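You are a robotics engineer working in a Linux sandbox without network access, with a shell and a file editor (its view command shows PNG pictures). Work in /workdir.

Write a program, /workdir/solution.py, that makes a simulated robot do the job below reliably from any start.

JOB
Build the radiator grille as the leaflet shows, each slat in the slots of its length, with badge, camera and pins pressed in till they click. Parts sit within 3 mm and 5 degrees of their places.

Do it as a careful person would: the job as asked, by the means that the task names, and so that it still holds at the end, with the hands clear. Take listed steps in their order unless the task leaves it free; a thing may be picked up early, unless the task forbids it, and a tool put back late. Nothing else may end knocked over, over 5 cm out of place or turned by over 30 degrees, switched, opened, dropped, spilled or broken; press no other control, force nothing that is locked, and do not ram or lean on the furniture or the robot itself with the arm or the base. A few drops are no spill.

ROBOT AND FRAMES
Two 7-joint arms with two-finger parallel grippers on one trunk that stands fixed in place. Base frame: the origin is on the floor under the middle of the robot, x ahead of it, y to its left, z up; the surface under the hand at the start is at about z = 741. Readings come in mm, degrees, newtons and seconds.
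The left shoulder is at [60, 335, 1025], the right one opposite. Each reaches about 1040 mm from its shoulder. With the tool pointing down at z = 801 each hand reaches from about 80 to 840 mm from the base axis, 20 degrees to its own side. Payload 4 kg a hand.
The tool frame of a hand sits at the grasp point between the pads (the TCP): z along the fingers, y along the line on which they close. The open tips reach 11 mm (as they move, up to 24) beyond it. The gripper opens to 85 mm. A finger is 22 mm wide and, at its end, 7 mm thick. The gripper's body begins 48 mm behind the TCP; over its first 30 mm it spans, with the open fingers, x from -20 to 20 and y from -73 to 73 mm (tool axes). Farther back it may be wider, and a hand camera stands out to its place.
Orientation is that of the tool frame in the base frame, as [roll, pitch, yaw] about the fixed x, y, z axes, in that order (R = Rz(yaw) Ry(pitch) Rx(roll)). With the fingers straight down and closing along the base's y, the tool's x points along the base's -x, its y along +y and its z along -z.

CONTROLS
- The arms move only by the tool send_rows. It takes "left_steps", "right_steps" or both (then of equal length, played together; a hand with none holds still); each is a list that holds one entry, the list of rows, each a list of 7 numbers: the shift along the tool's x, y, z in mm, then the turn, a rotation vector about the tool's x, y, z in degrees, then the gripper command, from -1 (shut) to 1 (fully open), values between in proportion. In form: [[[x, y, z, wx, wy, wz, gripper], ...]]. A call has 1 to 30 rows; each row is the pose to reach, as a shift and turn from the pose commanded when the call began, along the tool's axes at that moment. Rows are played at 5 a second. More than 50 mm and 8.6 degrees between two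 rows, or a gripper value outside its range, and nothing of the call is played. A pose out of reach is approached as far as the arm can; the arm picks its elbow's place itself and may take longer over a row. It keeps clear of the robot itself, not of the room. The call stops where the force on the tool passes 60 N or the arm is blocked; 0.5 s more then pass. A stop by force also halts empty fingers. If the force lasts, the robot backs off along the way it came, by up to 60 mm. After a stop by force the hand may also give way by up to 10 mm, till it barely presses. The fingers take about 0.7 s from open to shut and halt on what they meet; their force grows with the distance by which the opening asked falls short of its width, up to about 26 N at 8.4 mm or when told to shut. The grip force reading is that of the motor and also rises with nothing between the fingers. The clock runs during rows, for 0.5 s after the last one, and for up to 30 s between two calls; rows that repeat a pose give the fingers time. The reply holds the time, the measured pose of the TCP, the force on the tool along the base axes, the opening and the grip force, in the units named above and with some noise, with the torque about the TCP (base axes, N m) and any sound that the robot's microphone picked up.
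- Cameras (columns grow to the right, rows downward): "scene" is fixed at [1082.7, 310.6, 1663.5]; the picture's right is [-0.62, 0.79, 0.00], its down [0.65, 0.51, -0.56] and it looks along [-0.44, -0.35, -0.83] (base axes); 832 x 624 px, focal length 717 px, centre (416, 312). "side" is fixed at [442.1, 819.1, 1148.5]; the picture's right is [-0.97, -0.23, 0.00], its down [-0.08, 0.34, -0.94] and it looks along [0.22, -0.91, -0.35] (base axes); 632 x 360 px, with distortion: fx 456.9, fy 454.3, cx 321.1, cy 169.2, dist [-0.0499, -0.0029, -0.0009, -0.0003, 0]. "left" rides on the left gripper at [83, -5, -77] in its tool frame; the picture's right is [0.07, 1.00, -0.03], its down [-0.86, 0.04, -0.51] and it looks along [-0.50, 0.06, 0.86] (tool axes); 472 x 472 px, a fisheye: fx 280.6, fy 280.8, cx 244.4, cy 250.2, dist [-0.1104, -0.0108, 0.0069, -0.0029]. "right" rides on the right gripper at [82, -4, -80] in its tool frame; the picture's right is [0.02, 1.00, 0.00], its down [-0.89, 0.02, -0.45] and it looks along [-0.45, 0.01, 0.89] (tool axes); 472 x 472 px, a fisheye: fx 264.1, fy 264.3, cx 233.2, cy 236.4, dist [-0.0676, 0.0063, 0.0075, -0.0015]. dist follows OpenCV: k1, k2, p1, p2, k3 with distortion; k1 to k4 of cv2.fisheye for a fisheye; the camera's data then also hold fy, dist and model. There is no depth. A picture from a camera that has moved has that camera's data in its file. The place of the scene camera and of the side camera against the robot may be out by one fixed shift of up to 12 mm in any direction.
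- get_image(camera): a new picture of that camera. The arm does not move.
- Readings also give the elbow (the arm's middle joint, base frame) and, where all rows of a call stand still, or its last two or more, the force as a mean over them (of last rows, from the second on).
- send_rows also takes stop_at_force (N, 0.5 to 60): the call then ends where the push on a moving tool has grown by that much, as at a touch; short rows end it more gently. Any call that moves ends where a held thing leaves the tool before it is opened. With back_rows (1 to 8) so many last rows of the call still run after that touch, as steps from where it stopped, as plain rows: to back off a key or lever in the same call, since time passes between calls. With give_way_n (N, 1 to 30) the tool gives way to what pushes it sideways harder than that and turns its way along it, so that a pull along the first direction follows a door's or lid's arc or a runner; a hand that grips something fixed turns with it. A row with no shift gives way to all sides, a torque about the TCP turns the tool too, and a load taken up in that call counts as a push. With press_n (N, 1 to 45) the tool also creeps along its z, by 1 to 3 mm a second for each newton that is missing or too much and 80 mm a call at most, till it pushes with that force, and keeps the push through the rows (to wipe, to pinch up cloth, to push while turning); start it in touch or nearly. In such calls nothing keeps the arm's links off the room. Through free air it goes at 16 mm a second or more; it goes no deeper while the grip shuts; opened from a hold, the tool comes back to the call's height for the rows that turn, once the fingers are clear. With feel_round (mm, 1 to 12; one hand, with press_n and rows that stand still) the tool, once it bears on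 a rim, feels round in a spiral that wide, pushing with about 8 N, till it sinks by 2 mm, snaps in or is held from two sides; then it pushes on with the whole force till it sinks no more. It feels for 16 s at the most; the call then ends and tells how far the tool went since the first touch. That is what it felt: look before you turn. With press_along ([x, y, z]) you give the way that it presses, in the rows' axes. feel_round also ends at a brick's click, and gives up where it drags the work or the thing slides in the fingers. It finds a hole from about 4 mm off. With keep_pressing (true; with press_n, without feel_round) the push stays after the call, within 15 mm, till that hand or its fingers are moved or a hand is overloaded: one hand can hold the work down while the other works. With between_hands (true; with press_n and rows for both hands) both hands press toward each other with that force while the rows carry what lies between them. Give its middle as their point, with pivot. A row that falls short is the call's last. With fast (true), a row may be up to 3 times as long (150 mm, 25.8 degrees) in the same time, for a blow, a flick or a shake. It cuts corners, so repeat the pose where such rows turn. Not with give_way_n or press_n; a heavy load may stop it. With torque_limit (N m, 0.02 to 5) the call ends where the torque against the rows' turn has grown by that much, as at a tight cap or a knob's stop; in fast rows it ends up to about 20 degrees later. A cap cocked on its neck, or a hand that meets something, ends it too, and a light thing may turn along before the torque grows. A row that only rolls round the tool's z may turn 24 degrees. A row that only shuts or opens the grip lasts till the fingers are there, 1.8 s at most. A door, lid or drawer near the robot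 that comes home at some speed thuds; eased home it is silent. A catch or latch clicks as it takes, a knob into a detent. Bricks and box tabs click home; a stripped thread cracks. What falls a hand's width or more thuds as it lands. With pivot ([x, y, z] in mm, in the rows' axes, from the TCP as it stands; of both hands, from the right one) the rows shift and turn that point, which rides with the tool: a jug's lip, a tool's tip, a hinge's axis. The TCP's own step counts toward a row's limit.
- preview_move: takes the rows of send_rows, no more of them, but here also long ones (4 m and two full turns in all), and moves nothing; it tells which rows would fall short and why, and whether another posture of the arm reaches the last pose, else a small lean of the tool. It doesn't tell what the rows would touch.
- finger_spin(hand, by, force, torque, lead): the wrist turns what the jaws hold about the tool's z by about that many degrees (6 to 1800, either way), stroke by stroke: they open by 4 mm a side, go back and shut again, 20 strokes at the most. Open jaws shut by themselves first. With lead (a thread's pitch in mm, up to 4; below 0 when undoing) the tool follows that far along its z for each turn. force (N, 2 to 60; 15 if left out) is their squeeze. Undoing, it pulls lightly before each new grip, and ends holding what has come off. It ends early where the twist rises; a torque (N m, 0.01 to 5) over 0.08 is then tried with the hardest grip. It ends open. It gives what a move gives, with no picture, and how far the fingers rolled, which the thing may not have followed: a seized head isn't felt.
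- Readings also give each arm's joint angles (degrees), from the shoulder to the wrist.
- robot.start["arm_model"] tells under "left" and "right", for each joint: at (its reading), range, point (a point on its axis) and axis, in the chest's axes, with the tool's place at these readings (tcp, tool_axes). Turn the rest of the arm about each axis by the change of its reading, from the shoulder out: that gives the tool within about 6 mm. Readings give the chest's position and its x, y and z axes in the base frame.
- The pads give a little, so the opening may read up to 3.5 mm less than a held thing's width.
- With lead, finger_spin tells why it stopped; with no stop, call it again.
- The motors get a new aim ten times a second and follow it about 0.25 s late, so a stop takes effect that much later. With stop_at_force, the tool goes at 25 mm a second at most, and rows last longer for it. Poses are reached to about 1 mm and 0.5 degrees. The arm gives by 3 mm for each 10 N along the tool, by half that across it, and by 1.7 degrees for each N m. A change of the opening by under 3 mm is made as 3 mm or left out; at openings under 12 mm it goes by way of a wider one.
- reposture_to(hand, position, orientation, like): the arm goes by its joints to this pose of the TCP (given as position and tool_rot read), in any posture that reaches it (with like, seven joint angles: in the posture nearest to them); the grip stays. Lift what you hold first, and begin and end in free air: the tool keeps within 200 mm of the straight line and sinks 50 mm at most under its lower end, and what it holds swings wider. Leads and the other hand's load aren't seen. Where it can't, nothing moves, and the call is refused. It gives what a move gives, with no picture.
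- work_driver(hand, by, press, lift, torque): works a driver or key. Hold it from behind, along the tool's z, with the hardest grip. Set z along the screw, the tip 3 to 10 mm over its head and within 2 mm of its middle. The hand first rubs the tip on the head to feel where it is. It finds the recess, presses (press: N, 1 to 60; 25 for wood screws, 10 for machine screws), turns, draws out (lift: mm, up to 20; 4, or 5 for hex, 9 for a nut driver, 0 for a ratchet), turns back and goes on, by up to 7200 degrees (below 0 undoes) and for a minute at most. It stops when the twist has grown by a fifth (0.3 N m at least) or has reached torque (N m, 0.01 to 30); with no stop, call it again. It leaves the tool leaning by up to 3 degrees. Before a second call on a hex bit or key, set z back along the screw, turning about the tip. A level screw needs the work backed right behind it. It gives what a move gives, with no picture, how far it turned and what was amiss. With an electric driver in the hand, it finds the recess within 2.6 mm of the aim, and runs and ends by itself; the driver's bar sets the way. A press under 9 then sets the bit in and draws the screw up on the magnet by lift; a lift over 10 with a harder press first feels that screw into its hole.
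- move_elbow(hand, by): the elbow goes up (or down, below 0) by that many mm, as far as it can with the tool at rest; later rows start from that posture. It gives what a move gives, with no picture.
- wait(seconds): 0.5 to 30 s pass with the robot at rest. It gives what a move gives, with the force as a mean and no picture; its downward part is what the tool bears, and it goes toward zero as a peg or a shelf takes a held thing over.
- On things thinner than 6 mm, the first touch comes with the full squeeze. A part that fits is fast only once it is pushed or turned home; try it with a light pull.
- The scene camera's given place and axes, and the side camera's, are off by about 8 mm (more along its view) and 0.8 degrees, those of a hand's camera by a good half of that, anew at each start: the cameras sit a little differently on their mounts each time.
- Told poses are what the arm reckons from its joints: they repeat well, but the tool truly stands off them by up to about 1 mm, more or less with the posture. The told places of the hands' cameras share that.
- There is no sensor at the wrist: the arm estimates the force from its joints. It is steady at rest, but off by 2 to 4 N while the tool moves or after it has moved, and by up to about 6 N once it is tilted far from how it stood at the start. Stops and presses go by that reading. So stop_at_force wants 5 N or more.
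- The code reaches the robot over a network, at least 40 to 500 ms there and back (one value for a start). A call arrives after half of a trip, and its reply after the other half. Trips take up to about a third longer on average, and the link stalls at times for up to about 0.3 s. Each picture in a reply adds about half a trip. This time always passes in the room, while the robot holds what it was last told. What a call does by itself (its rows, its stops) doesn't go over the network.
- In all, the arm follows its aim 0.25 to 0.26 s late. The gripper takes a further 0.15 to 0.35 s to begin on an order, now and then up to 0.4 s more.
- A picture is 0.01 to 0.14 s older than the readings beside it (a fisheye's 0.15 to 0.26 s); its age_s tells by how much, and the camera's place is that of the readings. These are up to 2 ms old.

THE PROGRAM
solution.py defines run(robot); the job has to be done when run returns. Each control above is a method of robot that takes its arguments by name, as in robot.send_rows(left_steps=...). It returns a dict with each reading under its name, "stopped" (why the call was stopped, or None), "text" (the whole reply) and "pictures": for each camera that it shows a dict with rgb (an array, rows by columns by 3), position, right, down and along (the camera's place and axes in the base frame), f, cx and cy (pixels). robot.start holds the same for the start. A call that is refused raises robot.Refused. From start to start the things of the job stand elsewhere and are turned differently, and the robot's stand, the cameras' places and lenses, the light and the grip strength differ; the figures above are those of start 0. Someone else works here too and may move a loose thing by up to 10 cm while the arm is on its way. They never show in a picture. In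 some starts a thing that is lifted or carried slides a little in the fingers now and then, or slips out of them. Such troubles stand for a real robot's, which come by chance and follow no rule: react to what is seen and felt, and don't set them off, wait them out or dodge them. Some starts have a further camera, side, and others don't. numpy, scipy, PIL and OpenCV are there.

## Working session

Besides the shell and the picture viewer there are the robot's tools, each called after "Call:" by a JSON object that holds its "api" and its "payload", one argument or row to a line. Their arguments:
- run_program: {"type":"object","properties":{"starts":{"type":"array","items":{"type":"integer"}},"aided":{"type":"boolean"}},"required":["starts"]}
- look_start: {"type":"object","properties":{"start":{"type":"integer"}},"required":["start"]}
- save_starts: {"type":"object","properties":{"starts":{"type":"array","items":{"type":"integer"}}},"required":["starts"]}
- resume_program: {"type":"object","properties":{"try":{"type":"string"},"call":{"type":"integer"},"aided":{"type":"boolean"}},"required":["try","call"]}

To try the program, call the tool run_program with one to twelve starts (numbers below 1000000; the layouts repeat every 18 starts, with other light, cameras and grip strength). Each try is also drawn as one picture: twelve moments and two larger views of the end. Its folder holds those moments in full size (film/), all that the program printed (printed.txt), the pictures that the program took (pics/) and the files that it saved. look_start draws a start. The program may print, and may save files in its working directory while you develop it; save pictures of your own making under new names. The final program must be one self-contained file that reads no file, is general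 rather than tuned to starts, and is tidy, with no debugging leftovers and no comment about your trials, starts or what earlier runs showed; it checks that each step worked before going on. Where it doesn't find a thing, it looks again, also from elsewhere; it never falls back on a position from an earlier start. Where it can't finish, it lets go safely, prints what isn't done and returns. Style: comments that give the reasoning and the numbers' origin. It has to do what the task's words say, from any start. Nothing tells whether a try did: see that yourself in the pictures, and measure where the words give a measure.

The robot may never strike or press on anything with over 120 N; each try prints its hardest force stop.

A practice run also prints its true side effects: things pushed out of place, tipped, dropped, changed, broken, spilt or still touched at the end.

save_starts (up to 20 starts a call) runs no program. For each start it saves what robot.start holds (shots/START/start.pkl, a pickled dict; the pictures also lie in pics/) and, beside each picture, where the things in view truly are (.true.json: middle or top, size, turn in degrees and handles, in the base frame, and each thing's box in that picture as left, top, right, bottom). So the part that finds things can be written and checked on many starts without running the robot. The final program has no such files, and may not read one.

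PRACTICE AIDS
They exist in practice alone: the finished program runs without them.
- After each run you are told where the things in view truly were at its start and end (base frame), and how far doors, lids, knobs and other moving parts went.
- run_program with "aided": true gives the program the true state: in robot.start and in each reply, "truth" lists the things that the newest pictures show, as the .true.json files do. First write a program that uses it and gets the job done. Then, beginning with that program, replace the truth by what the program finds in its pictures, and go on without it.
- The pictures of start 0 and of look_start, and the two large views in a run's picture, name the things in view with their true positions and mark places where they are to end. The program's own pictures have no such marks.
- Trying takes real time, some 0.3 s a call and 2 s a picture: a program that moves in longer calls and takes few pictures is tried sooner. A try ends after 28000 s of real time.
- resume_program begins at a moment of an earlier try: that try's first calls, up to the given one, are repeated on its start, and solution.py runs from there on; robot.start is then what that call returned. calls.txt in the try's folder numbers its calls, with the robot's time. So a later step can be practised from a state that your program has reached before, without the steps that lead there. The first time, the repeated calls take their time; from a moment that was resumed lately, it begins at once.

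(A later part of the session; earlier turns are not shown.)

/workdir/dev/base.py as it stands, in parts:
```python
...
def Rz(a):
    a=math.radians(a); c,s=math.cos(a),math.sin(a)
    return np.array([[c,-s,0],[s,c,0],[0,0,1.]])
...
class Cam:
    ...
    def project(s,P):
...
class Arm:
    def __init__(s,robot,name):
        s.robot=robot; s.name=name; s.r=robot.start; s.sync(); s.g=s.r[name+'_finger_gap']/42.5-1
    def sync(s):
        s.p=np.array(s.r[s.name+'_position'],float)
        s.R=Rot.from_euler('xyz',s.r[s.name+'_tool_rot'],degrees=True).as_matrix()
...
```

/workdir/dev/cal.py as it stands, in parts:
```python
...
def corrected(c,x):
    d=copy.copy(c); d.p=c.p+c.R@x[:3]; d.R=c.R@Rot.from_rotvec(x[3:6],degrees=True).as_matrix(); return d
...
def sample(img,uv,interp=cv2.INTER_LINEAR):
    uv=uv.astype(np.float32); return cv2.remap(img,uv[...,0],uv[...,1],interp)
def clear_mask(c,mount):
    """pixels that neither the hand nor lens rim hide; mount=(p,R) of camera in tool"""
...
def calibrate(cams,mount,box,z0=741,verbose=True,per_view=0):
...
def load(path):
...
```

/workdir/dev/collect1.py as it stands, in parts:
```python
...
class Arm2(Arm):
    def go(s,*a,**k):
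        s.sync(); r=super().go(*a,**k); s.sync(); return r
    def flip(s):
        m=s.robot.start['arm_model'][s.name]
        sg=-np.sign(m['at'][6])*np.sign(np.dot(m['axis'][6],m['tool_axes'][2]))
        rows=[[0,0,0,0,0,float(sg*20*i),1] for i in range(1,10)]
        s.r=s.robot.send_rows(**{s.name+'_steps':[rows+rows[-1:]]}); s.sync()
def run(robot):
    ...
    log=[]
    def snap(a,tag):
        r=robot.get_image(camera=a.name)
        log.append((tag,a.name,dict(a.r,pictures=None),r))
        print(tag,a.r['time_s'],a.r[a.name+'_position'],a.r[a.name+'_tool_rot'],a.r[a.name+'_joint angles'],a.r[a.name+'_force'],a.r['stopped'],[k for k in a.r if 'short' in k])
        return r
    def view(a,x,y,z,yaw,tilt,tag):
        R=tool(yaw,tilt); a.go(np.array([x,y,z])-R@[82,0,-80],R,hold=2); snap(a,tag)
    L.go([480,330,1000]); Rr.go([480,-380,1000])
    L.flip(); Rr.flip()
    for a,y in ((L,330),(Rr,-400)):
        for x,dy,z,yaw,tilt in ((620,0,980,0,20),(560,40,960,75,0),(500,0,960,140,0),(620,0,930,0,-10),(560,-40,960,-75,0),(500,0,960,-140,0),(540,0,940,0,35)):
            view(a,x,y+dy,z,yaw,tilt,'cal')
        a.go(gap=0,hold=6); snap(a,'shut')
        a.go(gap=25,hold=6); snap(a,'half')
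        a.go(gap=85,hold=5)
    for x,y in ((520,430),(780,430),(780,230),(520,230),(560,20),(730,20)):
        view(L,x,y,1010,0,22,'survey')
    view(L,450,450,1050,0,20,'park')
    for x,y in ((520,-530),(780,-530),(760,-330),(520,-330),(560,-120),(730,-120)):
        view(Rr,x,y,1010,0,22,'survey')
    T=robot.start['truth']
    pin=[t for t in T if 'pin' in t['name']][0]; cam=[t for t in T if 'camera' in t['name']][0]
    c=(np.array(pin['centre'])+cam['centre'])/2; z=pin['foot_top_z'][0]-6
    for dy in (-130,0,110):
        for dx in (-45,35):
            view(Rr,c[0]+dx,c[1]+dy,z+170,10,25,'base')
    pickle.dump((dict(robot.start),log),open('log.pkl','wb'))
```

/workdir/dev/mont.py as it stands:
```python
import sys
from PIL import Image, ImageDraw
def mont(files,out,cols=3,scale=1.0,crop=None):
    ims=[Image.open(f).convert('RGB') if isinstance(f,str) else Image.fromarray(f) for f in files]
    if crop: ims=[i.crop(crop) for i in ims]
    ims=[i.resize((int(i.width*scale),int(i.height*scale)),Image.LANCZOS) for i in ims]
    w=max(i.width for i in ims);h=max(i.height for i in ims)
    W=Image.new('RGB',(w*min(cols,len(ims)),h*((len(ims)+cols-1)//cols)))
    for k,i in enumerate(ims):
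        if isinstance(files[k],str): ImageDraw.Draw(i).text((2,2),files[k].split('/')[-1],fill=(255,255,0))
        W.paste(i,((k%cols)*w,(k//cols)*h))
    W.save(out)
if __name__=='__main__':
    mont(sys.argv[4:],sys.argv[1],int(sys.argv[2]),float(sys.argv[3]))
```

View /workdir/v/m.png

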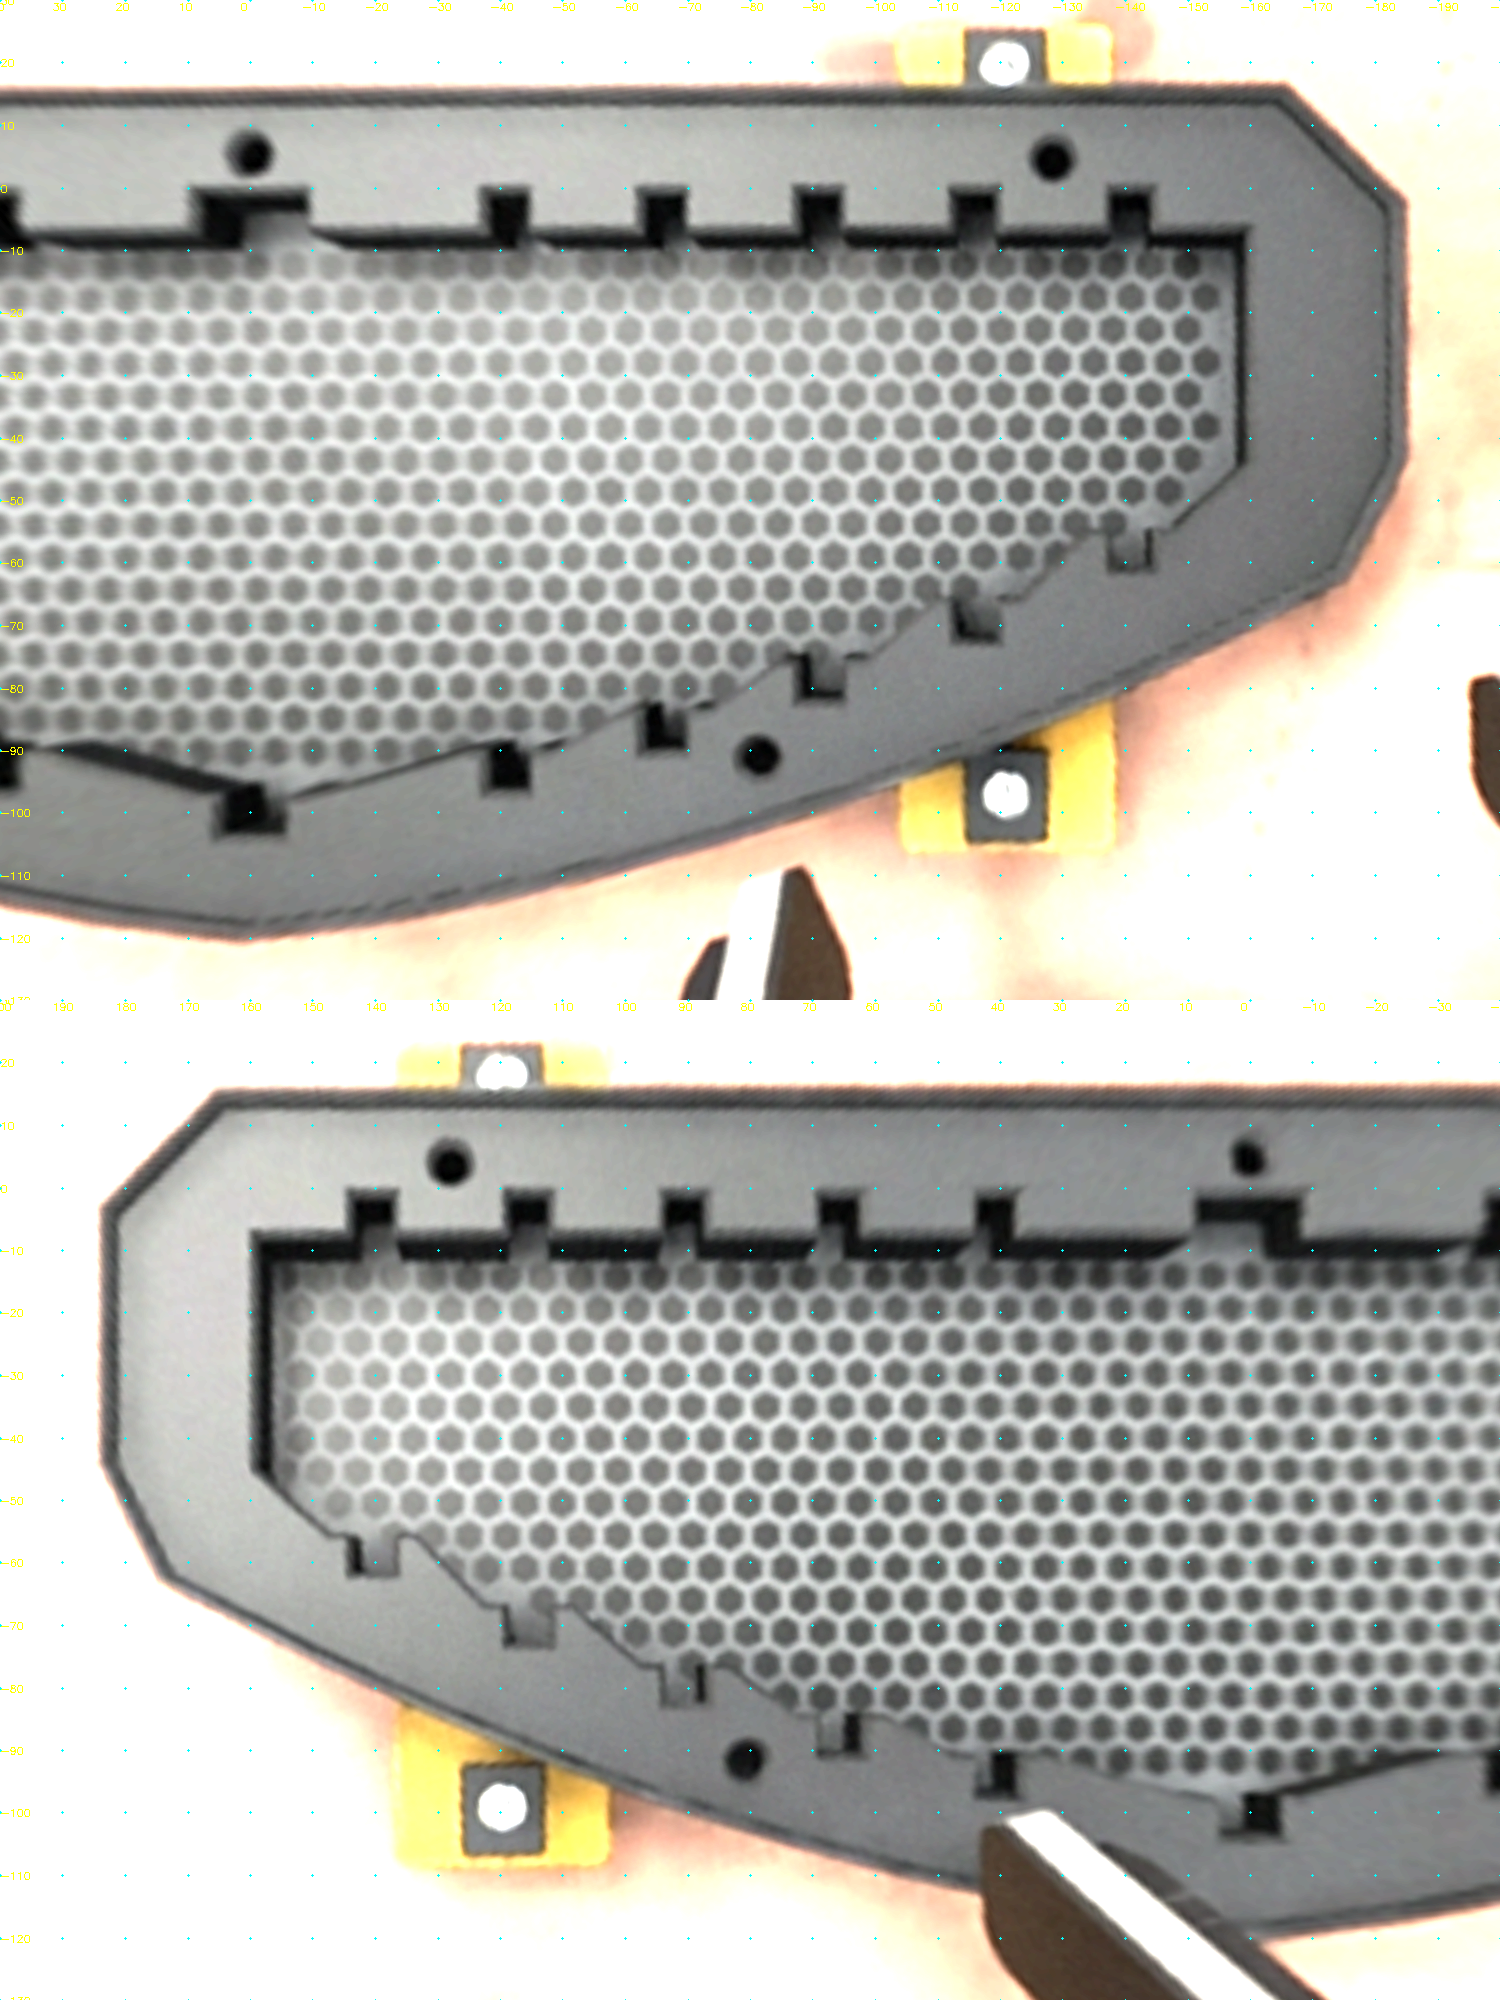

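Call:
{"api": "save_starts", "payload": {
  "starts": [18,36,54,72,90,108]
}}

```text
shots/18: start.pkl, pics/000_scene.true.json, pics/000_right.true.json, pics/000_left.true.json, pics/000_side.true.json
shots/36: start.pkl, pics/000_scene.true.json, pics/000_right.true.json, pics/000_left.true.json, pics/000_side.true.json
shots/54: start.pkl, pics/000_scene.true.json, pics/000_right.true.json, pics/000_left.true.json, pics/000_side.true.json
shots/72: start.pkl, pics/000_scene.true.json, pics/000_right.true.json, pics/000_left.true.json, pics/000_side.true.json
shots/90: start.pkl, pics/000_scene.true.json, pics/000_right.true.json, pics/000_left.true.json, pics/000_side.true.json
shots/108: start.pkl, pics/000_scene.true.json, pics/000_right.true.json, pics/000_left.true.json, pics/000_side.true.json
```

```bash
cd /workdir; cat > /tmp/h.py <<'E'
import json,glob,pickle,sys,cv2,numpy as np
for s in list(range(19))+[36,54,72,90,108]:
    st=pickle.load(open(f'shots/{s}/start.pkl','rb'))
    T=json.load(open(f'shots/{s}/pics/000_left.true.json'))['things']
    o=[]
    for h in('left','right'):
        g=st['pictures'][h]['rgb'].astype(np.float32).mean(-1)[100:380,80:400]
        gr=lambda g:np.hypot(cv2.Sobel(g,-1,1,0),cv2.Sobel(g,-1,0,1))
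        a=gr(g);b=gr(cv2.GaussianBlur(g,(0,0),1.5));m=b>np.percentile(b,98)
        o.append((round(float(np.median(a[m]/b[m])),2),int(np.median(g)),round(float(np.median(np.abs(g-cv2.GaussianBlur(g,(0,0),1)))),2)))
    print(s,o,[(t['centre'],t['size'],t['yaw']) for t in T if 'surround' in t['name'] or 'bar' in t['name']] if s%18==0 else '')
E
python /tmp/h.py
```

```text
0 [(1.46, 116, 0.66), (1.77, 130, 1.01)] [([632.0, 267.0, 751.0], [41.0, 102.0, 19.0], -94.0), ([501.0, -119.0, 747.0], [363.0, 129.0, 11.0], -90.0)]
1 [(1.55, 115, 1.35), (1.58, 79, 0.74)] 
2 [(1.67, 127, 0.86), (1.71, 113, 0.96)] 
3 [(1.71, 112, 1.48), (1.55, 111, 0.67)] 
4 [(1.54, 136, 1.39), (1.64, 110, 1.21)] 
5 [(1.56, 172, 1.23), (1.7, 164, 1.0)] 
6 [(1.6, 91, 0.65), (1.71, 89, 1.01)] 
7 [(1.77, 116, 1.15), (1.53, 95, 0.7)] 
8 [(1.67, 92, 1.15), (1.82, 105, 1.21)] 
9 [(1.63, 123, 1.05), (1.55, 113, 1.02)] 
10 [(1.69, 99, 1.31), (1.64, 97, 0.91)] 
11 [(1.62, 109, 1.59), (1.86, 101, 0.94)] 
12 [(1.75, 148, 1.14), (1.75, 130, 1.04)] 
13 [(1.78, 194, 1.08), (1.75, 147, 0.98)] 
14 [(1.47, 142, 0.99), (1.87, 106, 1.44)] 
15 [(1.68, 134, 0.9), (1.78, 136, 1.43)] 
16 [(1.53, 129, 0.86), (1.69, 115, 0.91)] 
17 [(1.78, 117, 1.04), (1.79, 108, 1.11)] 
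18 [(1.64, 123, 0.87), (1.82, 104, 1.8)] [([632.0, 267.0, 751.0], [41.0, 102.0, 19.0], -94.0), ([501.0, -119.0, 747.0], [363.0, 129.0, 11.0], -90.0)]
36 [(1.77, 124, 1.15), (1.58, 115, 1.04)] [([632.0, 267.0, 751.0], [41.0, 102.0, 19.0], -94.0), ([501.0, -119.0, 747.0], [363.0, 129.0, 11.0], -90.0)]
54 [(1.7, 133, 0.91), (1.99, 141, 1.65)] [([632.0, 267.0, 751.0], [41.0, 102.0, 19.0], -94.0), ([501.0, -119.0, 747.0], [363.0, 129.0, 11.0], -90.0)]
72 [(1.48, 133, 0.78), (1.65, 113, 1.42)] [([632.0, 267.0, 751.0], [41.0, 102.0, 19.0], -94.0), ([501.0, -119.0, 747.0], [363.0, 129.0, 11.0], -90.0)]
90 [(1.9, 109, 1.57), (1.73, 136, 1.28)] [([632.0, 267.0, 751.0], [41.0, 102.0, 19.0], -94.0), ([501.0, -119.0, 747.0], [363.0, 129.0, 11.0], -90.0)]
108 [(1.48, 130, 0.71), (1.74, 113, 0.91)] [([632.0, 267.0, 751.0], [41.0, 102.0, 19.0], -94.0), ([501.0, -119.0, 747.0], [363.0, 129.0, 11.0], -90.0)]
```

```bash
cd /workdir; sed -i "s/s.g=s.r\[name+'_finger_gap'\]\/42.5-1/s.g=1/" dev/base.py; python - <<'E'
s=open('dev/collect1.py').read()
s=s[:s.index("    L.go([480,330,1000])")].replace("print(tag,","note(tag,").replace("    log=[]","    log=[]; F=open('notes.txt','w')\n    def note(*a): print(*a,file=F,flush=True)")
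s+='''
    L.go([480,330,1000]); Rr.go([480,-380,1000])
    L.flip(); Rr.flip()
    def home(a):
        sg=1 if a.name=='left' else -1
        a.r=robot.reposture_to(hand=a.name,position=[480,sg*400,960],orientation=[180,-20,0],like=[-10,15,0,110,0,35,0]); a.sync(); note(a.r['text'])
    for a,y in ((L,330),(Rr,-400)):
        home(a)
        for x,dy,z,yaw,tilt in ((620,0,980,0,20),(560,40,960,75,0),(500,0,960,130,0),(620,0,930,0,-10),(560,-40,960,-75,0),(500,0,960,-130,0),(560,0,940,0,30)):
            view(a,x,y+dy,z,yaw,tilt,'cal')
        a.go(gap=0,hold=6); snap(a,'shut')
        a.go(gap=22,hold=6); snap(a,'half')
        a.go(gap=85,hold=5)
        home(a)
    def around(a,x,y,tag,yaws,back=70):
        view(a,x,y,741+140,0,8,tag)
        for yaw in yaws:
            view(a,x+back*math.cos(math.radians(yaw)),y+back*math.sin(math.radians(yaw)),741+112,yaw,-12,tag)
    around(L,632,267,'bar',(-4,86,130,-94))
    around(L,634,164,'slat',(-84,6,96))
    view(L,737,150,741+165,0,20,'badge'); view(L,790,150,741+150,0,5,'badge');  view(L,680,150,741+170,0,30,'badge')
    view(L,715,80,741+135,-70,0,'badge')
    home(L)
    around(Rr,592,-390,'slat',(-20,70,-110))
    around(Rr,677,-440,'pins',(-6,84),back=80)
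    for y in (-220,-119,-20): around(Rr,501,y,'sur',(0,),back=110)
    view(Rr,660,-330,741+125,-90,-8,'base')
    view(Rr,650,-190,741+125,80,-8,'base')
    view(Rr,760,-250,741+135,0,0,'base')
    for x,y in ((690,-250),(690,-140),(690,-30)): view(Rr,x,y,741+160,0,22,'base')
    pickle.dump((dict(robot.start),log),open('log.pkl','wb'))
'''
open('dev/collect2.py','w').write(s)
E
cat dev/base.py dev/collect2.py > solution.py
```

```text
(no output)
```

Call:
{"api": "run_program", "payload": {
  "starts": [54,90],
  "aided": true
}}

```text
start 54: the program ran to its end; ended at 188 s after 111 calls; force stops 0; side effects: none; picture: runs/005_start54/film.png
truly, at the start (base frame, mm): longest slat middle [782.0, 264.0, 753.0], turned -96.0 degrees; longest slat middle [634.0, 164.0, 753.0], turned -84.0 degrees; long slat middle [706.0, -600.0, 753.0], turned -119.0 degrees; long slat middle [508.0, 107.0, 753.0], turned -101.0 degrees; medium slat middle [592.0, -390.0, 753.0], turned 70.0 degrees; medium slat middle [475.0, -497.0, 753.0], turned 77.0 degrees; short slat middle [568.0, -466.0, 753.0], turned 70.0 degrees; short slat middle [723.0, 351.0, 753.0], turned 75.0 degrees; shortest slat middle [646.0, 104.0, 753.0], turned 70.0 degrees; shortest slat middle [429.0, -393.0, 753.0], turned 97.0 degrees; centre bar middle [632.0, 267.0, 751.0], turned -94.0 degrees; grille surround middle [501.0, -119.0, 747.0], turned -90.0 degrees; ring badge middle [737.0, 178.0, 756.0], turned -96.0 degrees; front camera middle [731.0, 123.0, 758.0], turned -96.0 degrees; push pin middle [680.0, -391.0, 761.0], turned -96.0 degrees; push pin middle [677.0, -423.0, 761.0], turned -96.0 degrees
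truly, at the end (base frame, mm): longest slat middle [782.0, 264.0, 753.0], turned -96.0 degrees; longest slat middle [634.0, 164.0, 753.0], turned -84.0 degrees; long slat middle [706.0, -600.0, 753.0], turned -119.0 degrees; long slat middle [508.0, 107.0, 753.0], turned -101.0 degrees; medium slat middle [592.0, -390.0, 753.0], turned 70.0 degrees; medium slat middle [475.0, -497.0, 753.0], turned 77.0 degrees; short slat middle [568.0, -466.0, 753.0], turned 70.0 degrees; short slat middle [723.0, 351.0, 753.0], turned 75.0 degrees; shortest slat middle [646.0, 104.0, 753.0], turned 70.0 degrees; shortest slat middle [429.0, -393.0, 753.0], turned 97.0 degrees; centre bar middle [560.0, 335.0, 751.0], turned -94.0 degrees; grille surround middle [501.0, -119.0, 747.0], turned -90.0 degrees; ring badge middle [737.0, 178.0, 756.0], turned -96.0 degrees; front camera middle [731.0, 123.0, 758.0], turned -96.0 degrees; push pin middle [680.0, -391.0, 761.0], turned -96.0 degrees; push pin middle [677.0, -423.0, 761.0], turned -96.0 degrees

start 90: the program ran to its end; ended at 212 s after 111 calls; force stops 0; side effects: none; picture: runs/005_start90/film.png
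truly, at the start (base frame, mm): longest slat middle [782.0, 264.0, 753.0], turned -96.0 degrees; longest slat middle [634.0, 164.0, 753.0], turned -84.0 degrees; long slat middle [706.0, -600.0, 753.0], turned -119.0 degrees; long slat middle [508.0, 107.0, 753.0], turned -101.0 degrees; medium slat middle [592.0, -390.0, 753.0], turned 70.0 degrees; medium slat middle [475.0, -497.0, 753.0], turned 77.0 degrees; short slat middle [568.0, -466.0, 753.0], turned 70.0 degrees; short slat middle [723.0, 351.0, 753.0], turned 75.0 degrees; shortest slat middle [646.0, 104.0, 753.0], turned 70.0 degrees; shortest slat middle [429.0, -393.0, 753.0], turned 97.0 degrees; centre bar middle [632.0, 267.0, 751.0], turned -94.0 degrees; grille surround middle [501.0, -119.0, 747.0], turned -90.0 degrees; ring badge middle [737.0, 178.0, 756.0], turned -96.0 degrees; front camera middle [731.0, 123.0, 758.0], turned -96.0 degrees; push pin middle [680.0, -391.0, 761.0], turned -96.0 degrees; push pin middle [677.0, -423.0, 761.0], turned -96.0 degrees
truly, at the end (base frame, mm): longest slat middle [782.0, 264.0, 753.0], turned -96.0 degrees; longest slat middle [634.0, 164.0, 753.0], turned -84.0 degrees; long slat middle [706.0, -600.0, 753.0], turned -119.0 degrees; long slat middle [508.0, 107.0, 753.0], turned -101.0 degrees; medium slat middle [592.0, -390.0, 753.0], turned 70.0 degrees; medium slat middle [475.0, -497.0, 753.0], turned 77.0 degrees; short slat middle [568.0, -466.0, 753.0], turned 70.0 degrees; short slat middle [723.0, 351.0, 753.0], turned 75.0 degrees; shortest slat middle [646.0, 104.0, 753.0], turned 70.0 degrees; shortest slat middle [429.0, -393.0, 753.0], turned 97.0 degrees; centre bar middle [632.0, 267.0, 751.0], turned -94.0 degrees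; grille surround middle [501.0, -119.0, 747.0], turned -90.0 degrees; ring badge middle [737.0, 178.0, 756.0], turned -96.0 degrees; front camera middle [731.0, 123.0, 758.0], turned -96.0 degrees; push pin middle [680.0, -391.0, 761.0], turned -96.0 degrees; push pin middle [677.0, -423.0, 761.0], turned -96.0 degrees
```

```bash
cd /workdir; grep -v "^right_\|^chest\|^left_[efwg]" runs/004_start54/notes.txt | cut -c1-130 | head -40
```

```text
grep: runs/004_start54/notes.txt: No such file or directory
```

```bash
cd /workdir; grep -v "^right_\|^chest\|^left_[efwg]" runs/005_start54/notes.txt | cut -c1-110 | head -22; cd dev; cat > g4.py <<'E'
from cal import *
import pickle
np.set_printoptions(suppress=True,linewidth=150)
out={}
for s,h,box in((54,'right',(380,1000,-850,150)),(90,'left',(380,1000,-150,600))):
    st,D=load(f'../runs/005_start{s}/log.pkl')
    L,mount=D[h]
    F=[l for l in L if l[0] in('shut','half')]
    L=[l for l in L if l[0] not in('shut','half')]
    print(calibrate([c for t,c,r in L if t=='cal'],mount,box,verbose=False).round(2))
    x=calibrate([c for t,c,r in L],mount,box,per_view=1.5,verbose=False); print(x[:7].round(2),x[7:].std())
    cams=[]
    for i,(t,c,r) in enumerate(L):
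        d=corrected(c,x); d.p=d.p+x[7+3*i:10+3*i]; d.clear=clear_mask(c,mount); d.tag=t; cams.append(d)
    for t,c,r in F+[L[0]]:
        d=copy.copy(c); d.p,d.R=mount; d=corrected(d,x); d.tag='finger'; cams.append(d); print(r[h+'_finger_gap'])
    out[h]=(cams,x[6])
pickle.dump(out,open('cams1.pkl','wb'))
E
python g4.py; cat > gv.py <<'E'
from cal import *
import pickle
from mont import mont
np.set_printoptions(suppress=True,linewidth=150)
D=pickle.load(open('/workdir/dev/cams1.pkl','rb'))
def get(h,tag): return [c for c in D[h][0] if c.tag==tag]
def plane(c,org,U,V,box,res=.15,gamma=.6,ticks=5):
    """u to the right, v up"""
    us=np.arange(box[0],box[1],res); vs=np.arange(box[3],box[2],-res)
    P=np.array(org,float)+us[None,:,None]*np.array(U,float)+vs[:,None,None]*np.array(V,float)
    im=sample(c.rgb,c.project(P),cv2.INTER_CUBIC)
    im=(255*(im/255.)**gamma).astype(np.uint8)
    for v in range(int(np.ceil(box[2]/ticks))*ticks,int(box[3])+1,ticks):
        r=int(round((box[3]-v)/res))
        if v%(2*ticks)==0: cv2.putText(im,str(v),(0,r+4),0,.35,(0,0,255))
        for u in range(int(np.ceil(box[0]/ticks))*ticks,int(box[1])+1,ticks):
            k=int(round((u-box[0])/res)); cv2.circle(im,(k,r),1,(0,255,255),-1)
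            if u%(2*ticks)==0: cv2.putText(im,str(u),(k-10,10),0,.35,(0,0,255))
    return im
E
cat > /tmp/g5.py <<'E'
import sys; sys.path.insert(0,'/workdir/dev')
from gv import *
S=get('right','slat'); R=Rz(-20); o=[592,-390,741]
ims=[plane(S[0],[592,-390,748],R[:,0],R[:,1],(-55,55,-15,15)),plane(S[0],[592,-390,762],R[:,0],R[:,1],(-55,55,-15,15)),
 plane(S[2],o+R[:,1]*4,R[:,0],[0,0,1],(-55,55,-8,40)),plane(S[3],o-R[:,1]*4,R[:,0],[0,0,1],(-55,55,-8,40))]
S=get('left','slat'); R=Rz(6); o=[634,164,741]
ims+=[plane(S[0],[634,164,748],R[:,0],R[:,1],(-55,55,-15,15)),plane(S[2],[634,164,748],R[:,0],R[:,1],(-55,55,-15,15)),
 plane(S[3],o+R[:,1]*4,R[:,0],[0,0,1],(-55,55,-8,40)),plane(S[1],o-R[:,1]*4,R[:,0],[0,0,1],(-55,55,-8,40))]
mont(ims,'/workdir/v/m.png',2)
E
python /tmp/g5.py
```

```text
time_s: 15.7
left_position: [480.1, 399.9, 960.2]
left_tool_rot: [-180.0, -19.9, 0.0]
left_joint angles: [-20.4, 10.0, -8.8, 117.0, -4.5, 33.7, 15.3]
cal 17.6 [570.7, 330.0, 876.8] [-180.0, -19.9, 0.1] [-2.6, 27.3, -3.3, 110.1, 4.0, 22.8, -3.6] [-1.6, 0.4, -0.
cal 21.0 [538.5, 290.3, 879.7] [179.7, 0.0, 74.8] [17.3, 33.4, 19.7, 94.8, -13.4, 53.8, -67.6] [1.2, 0.2, -0.7
cal 23.8 [552.1, 267.7, 880.2] [179.8, -0.2, 130.0] [28.4, 37.5, 34.3, 91.5, -23.4, 58.4, -117.2] [0.5, -0.4, 
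cal 28.6 [525.6, 330.4, 865.0] [179.7, 10.3, 0.2] [-0.5, 39.0, -0.1, 86.4, -0.2, 64.9, 0.2] [0.5, -0.2, -0.1] 
cal 32.0 [539.4, 368.7, 879.8] [-179.7, 0.0, -75.4] [-17.7, 34.7, -20.2, 93.6, 14.2, 53.9, 67.8] [-0.4, 1.1, -
cal 34.8 [552.0, 393.0, 880.4] [179.9, -0.1, -129.8] [-28.0, 39.7, -34.2, 89.4, 24.8, 58.8, 116.6] [1.3, -0.2,
cal 39.6 [529.1, 329.5, 829.8] [179.9, -29.9, -0.1] [-9.1, 29.9, -11.6, 130.1, -29.1, -10.9, 30.8] [-0.6, -0.4
shut 43.0 [529.3, 329.6, 829.9] [179.9, -30.0, -0.1] [-9.1, 29.9, -11.6, 130.1, -29.1, -10.9, 30.8] [-0.6, -0.
half 45.8 [529.3, 329.6, 829.9] [179.9, -30.0, -0.1] [-9.1, 29.9, -11.6, 130.1, -29.1, -10.9, 30.8] [-0.6, -0.
time_s: 51.7
left_position: [480.1, 399.5, 960.1]
left_tool_rot: [-179.9, -20.0, -0.1]
left_joint angles: [-19.8, 10.0, -8.2, 117.1, -4.7, 33.5, 15.6]
time_s: 55.5
left_position: [479.8, 399.8, 960.3]
left_tool_rot: [-179.9, -20.0, -0.1]
left_joint angles: [-19.8, 9.9, -8.2, 117.1, -4.7, 33.6, 15.6]
cal 57.4 [570.3, -400.3, 877.4] [179.8, -20.1, -0.2] [-14.2, 27.9, -6.0, 109.2, -0.5, 23.1, 9.6] [0.1, -0.5, 0
[ -3.21   0.46   4.96   0.31  -0.22   0.2  741.81]
[ -3.36   0.26   4.83   0.27  -0.21   0.16 741.49] 0.3925284424067498
0.0
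22.1
85.1
[  0.87  -2.32  -4.12   0.03   0.26  -0.02 741.53]
[  0.54  -2.14  -4.01   0.06   0.32  -0.01 741.43] 0.16454657488774949
0.0
22.0
85.2
```

View /workdir/v/m.png

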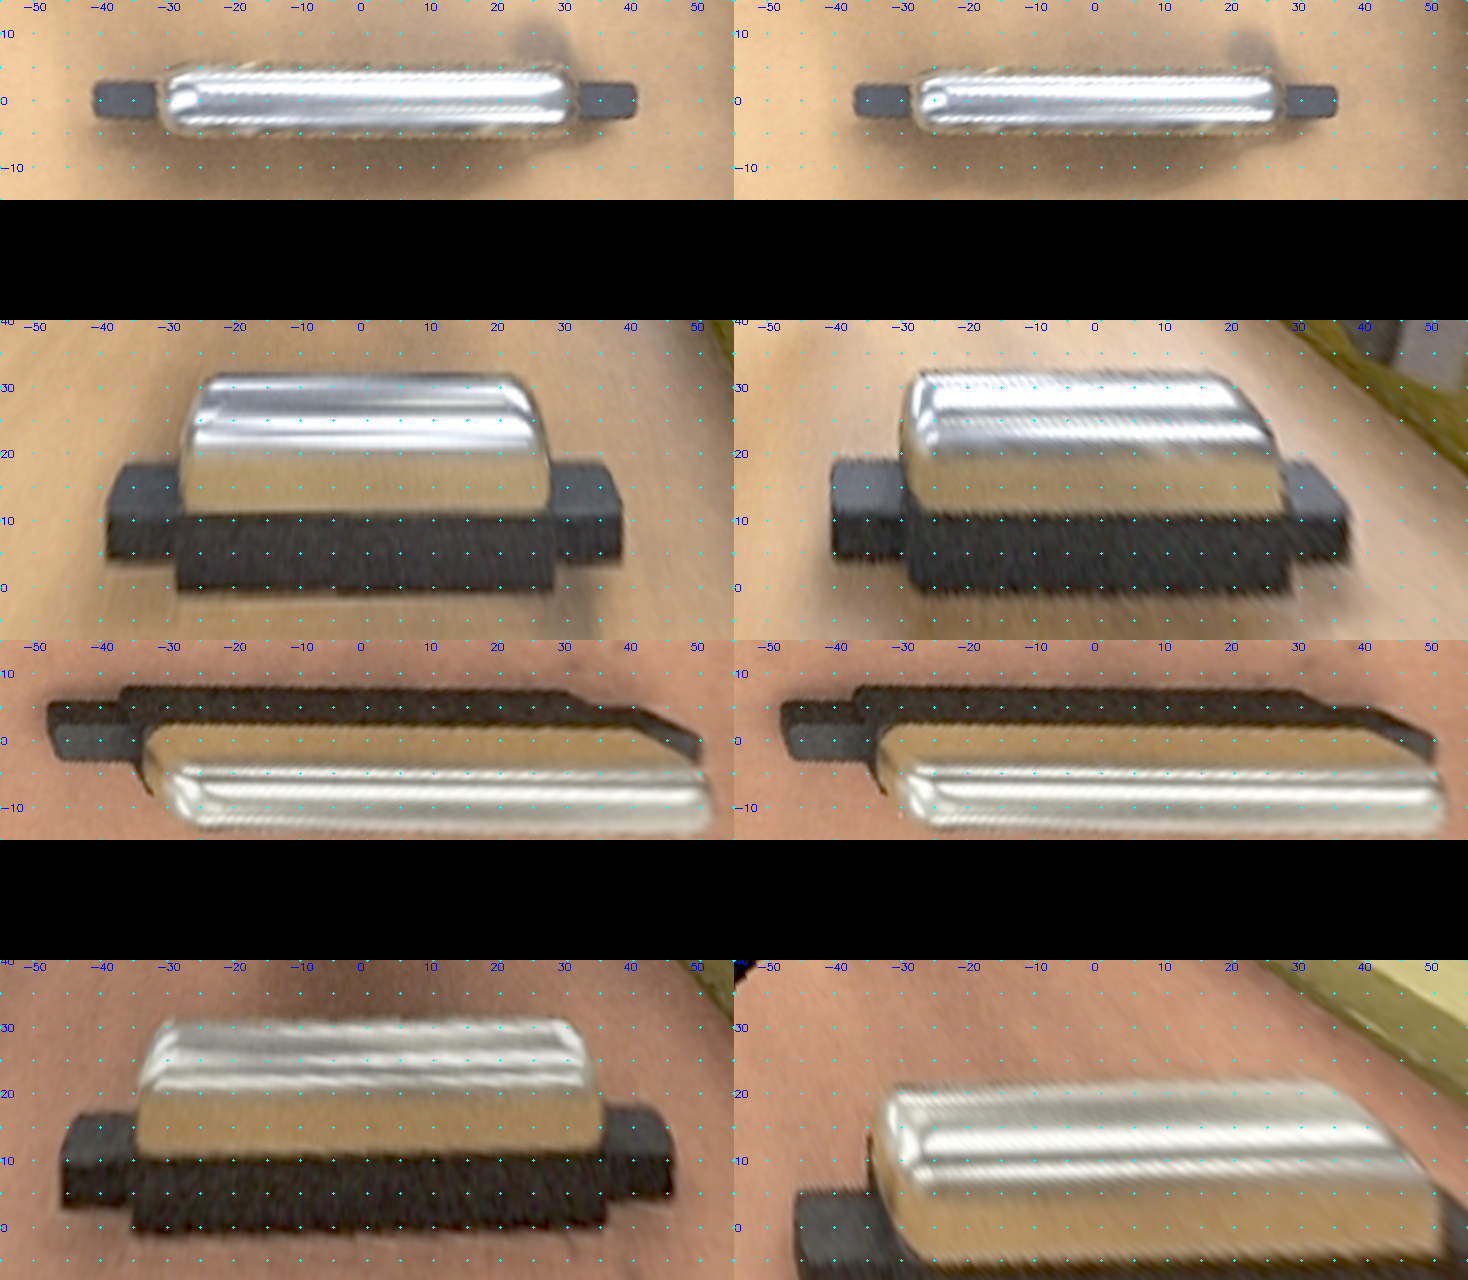

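```bash
cd /workdir/dev; cat > /tmp/g5.py <<'E'
import sys; sys.path.insert(0,'/workdir/dev')
from gv import *
S=get('left','bar'); R=Rz(-4); o=np.array([632,267,741.4]); Z=np.array([0,0,1.])
print([c.p.round() for c in S])
ims=[plane(S[0],o+19*Z,R[:,0],R[:,1],(-57,57,-27,27),gamma=.5),plane(S[2],o+9*Z,R[:,0],R[:,1],(-57,57,-27,27),gamma=.5),
 plane(S[2],o+R[:,1]*20,R[:,0],Z,(-57,57,-8,46),gamma=.45),plane(S[1],o+R[:,0]*40,R[:,1],Z,(-57,57,-15,39),gamma=.45)]
S=get('left','badge'); R=Rz(-5.67); o=np.array([734,150.5,741.4])
print([c.p.round() for c in S])
ims+=[plane(S[0],o+24*Z,-R[:,1],R[:,0],(-57,57,-27,27)),plane(S[1],o,R[:,1],Z,(-57,57,-10,44))]
S=get('right','pins');  o=np.array([677,-423,741.4])
print([c.p.round() for c in S])
ims+=[plane(S[0],o+34*Z,-R[:,1],R[:,0],(-57,57,-27,27),gamma=.5),plane(S[1],o,R[:,1],Z,(-57,57,-10,44),gamma=.45)]
mont(ims,'/workdir/v/m.png',2)
g=lambda a:(255*(a/255.)**.55).astype(np.uint8)
mont([g(get('left','badge')[3].rgb[20:320,60:400]),g(get('right','base')[0].rgb[20:320,60:400]),g(get('right','sur')[3].rgb[20:320,60:400]),g(get('right','base')[2].rgb[20:320,60:400])],'/workdir/v/m2.png',2,2)
E
python /tmp/g5.py
```

```text
[array([635., 269., 884.]), array([706., 265., 855.]), array([636., 342., 856.]), array([581., 322., 854.]), array([560., 214., 854.])]
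[array([740., 153., 910.]), array([794., 152., 895.]), array([682., 152., 916.]), array([719.,  77., 879.])]
[array([ 533., -434.,  849.]), array([ 533., -434.,  849.]), array([ 684., -367.,  850.])]
```

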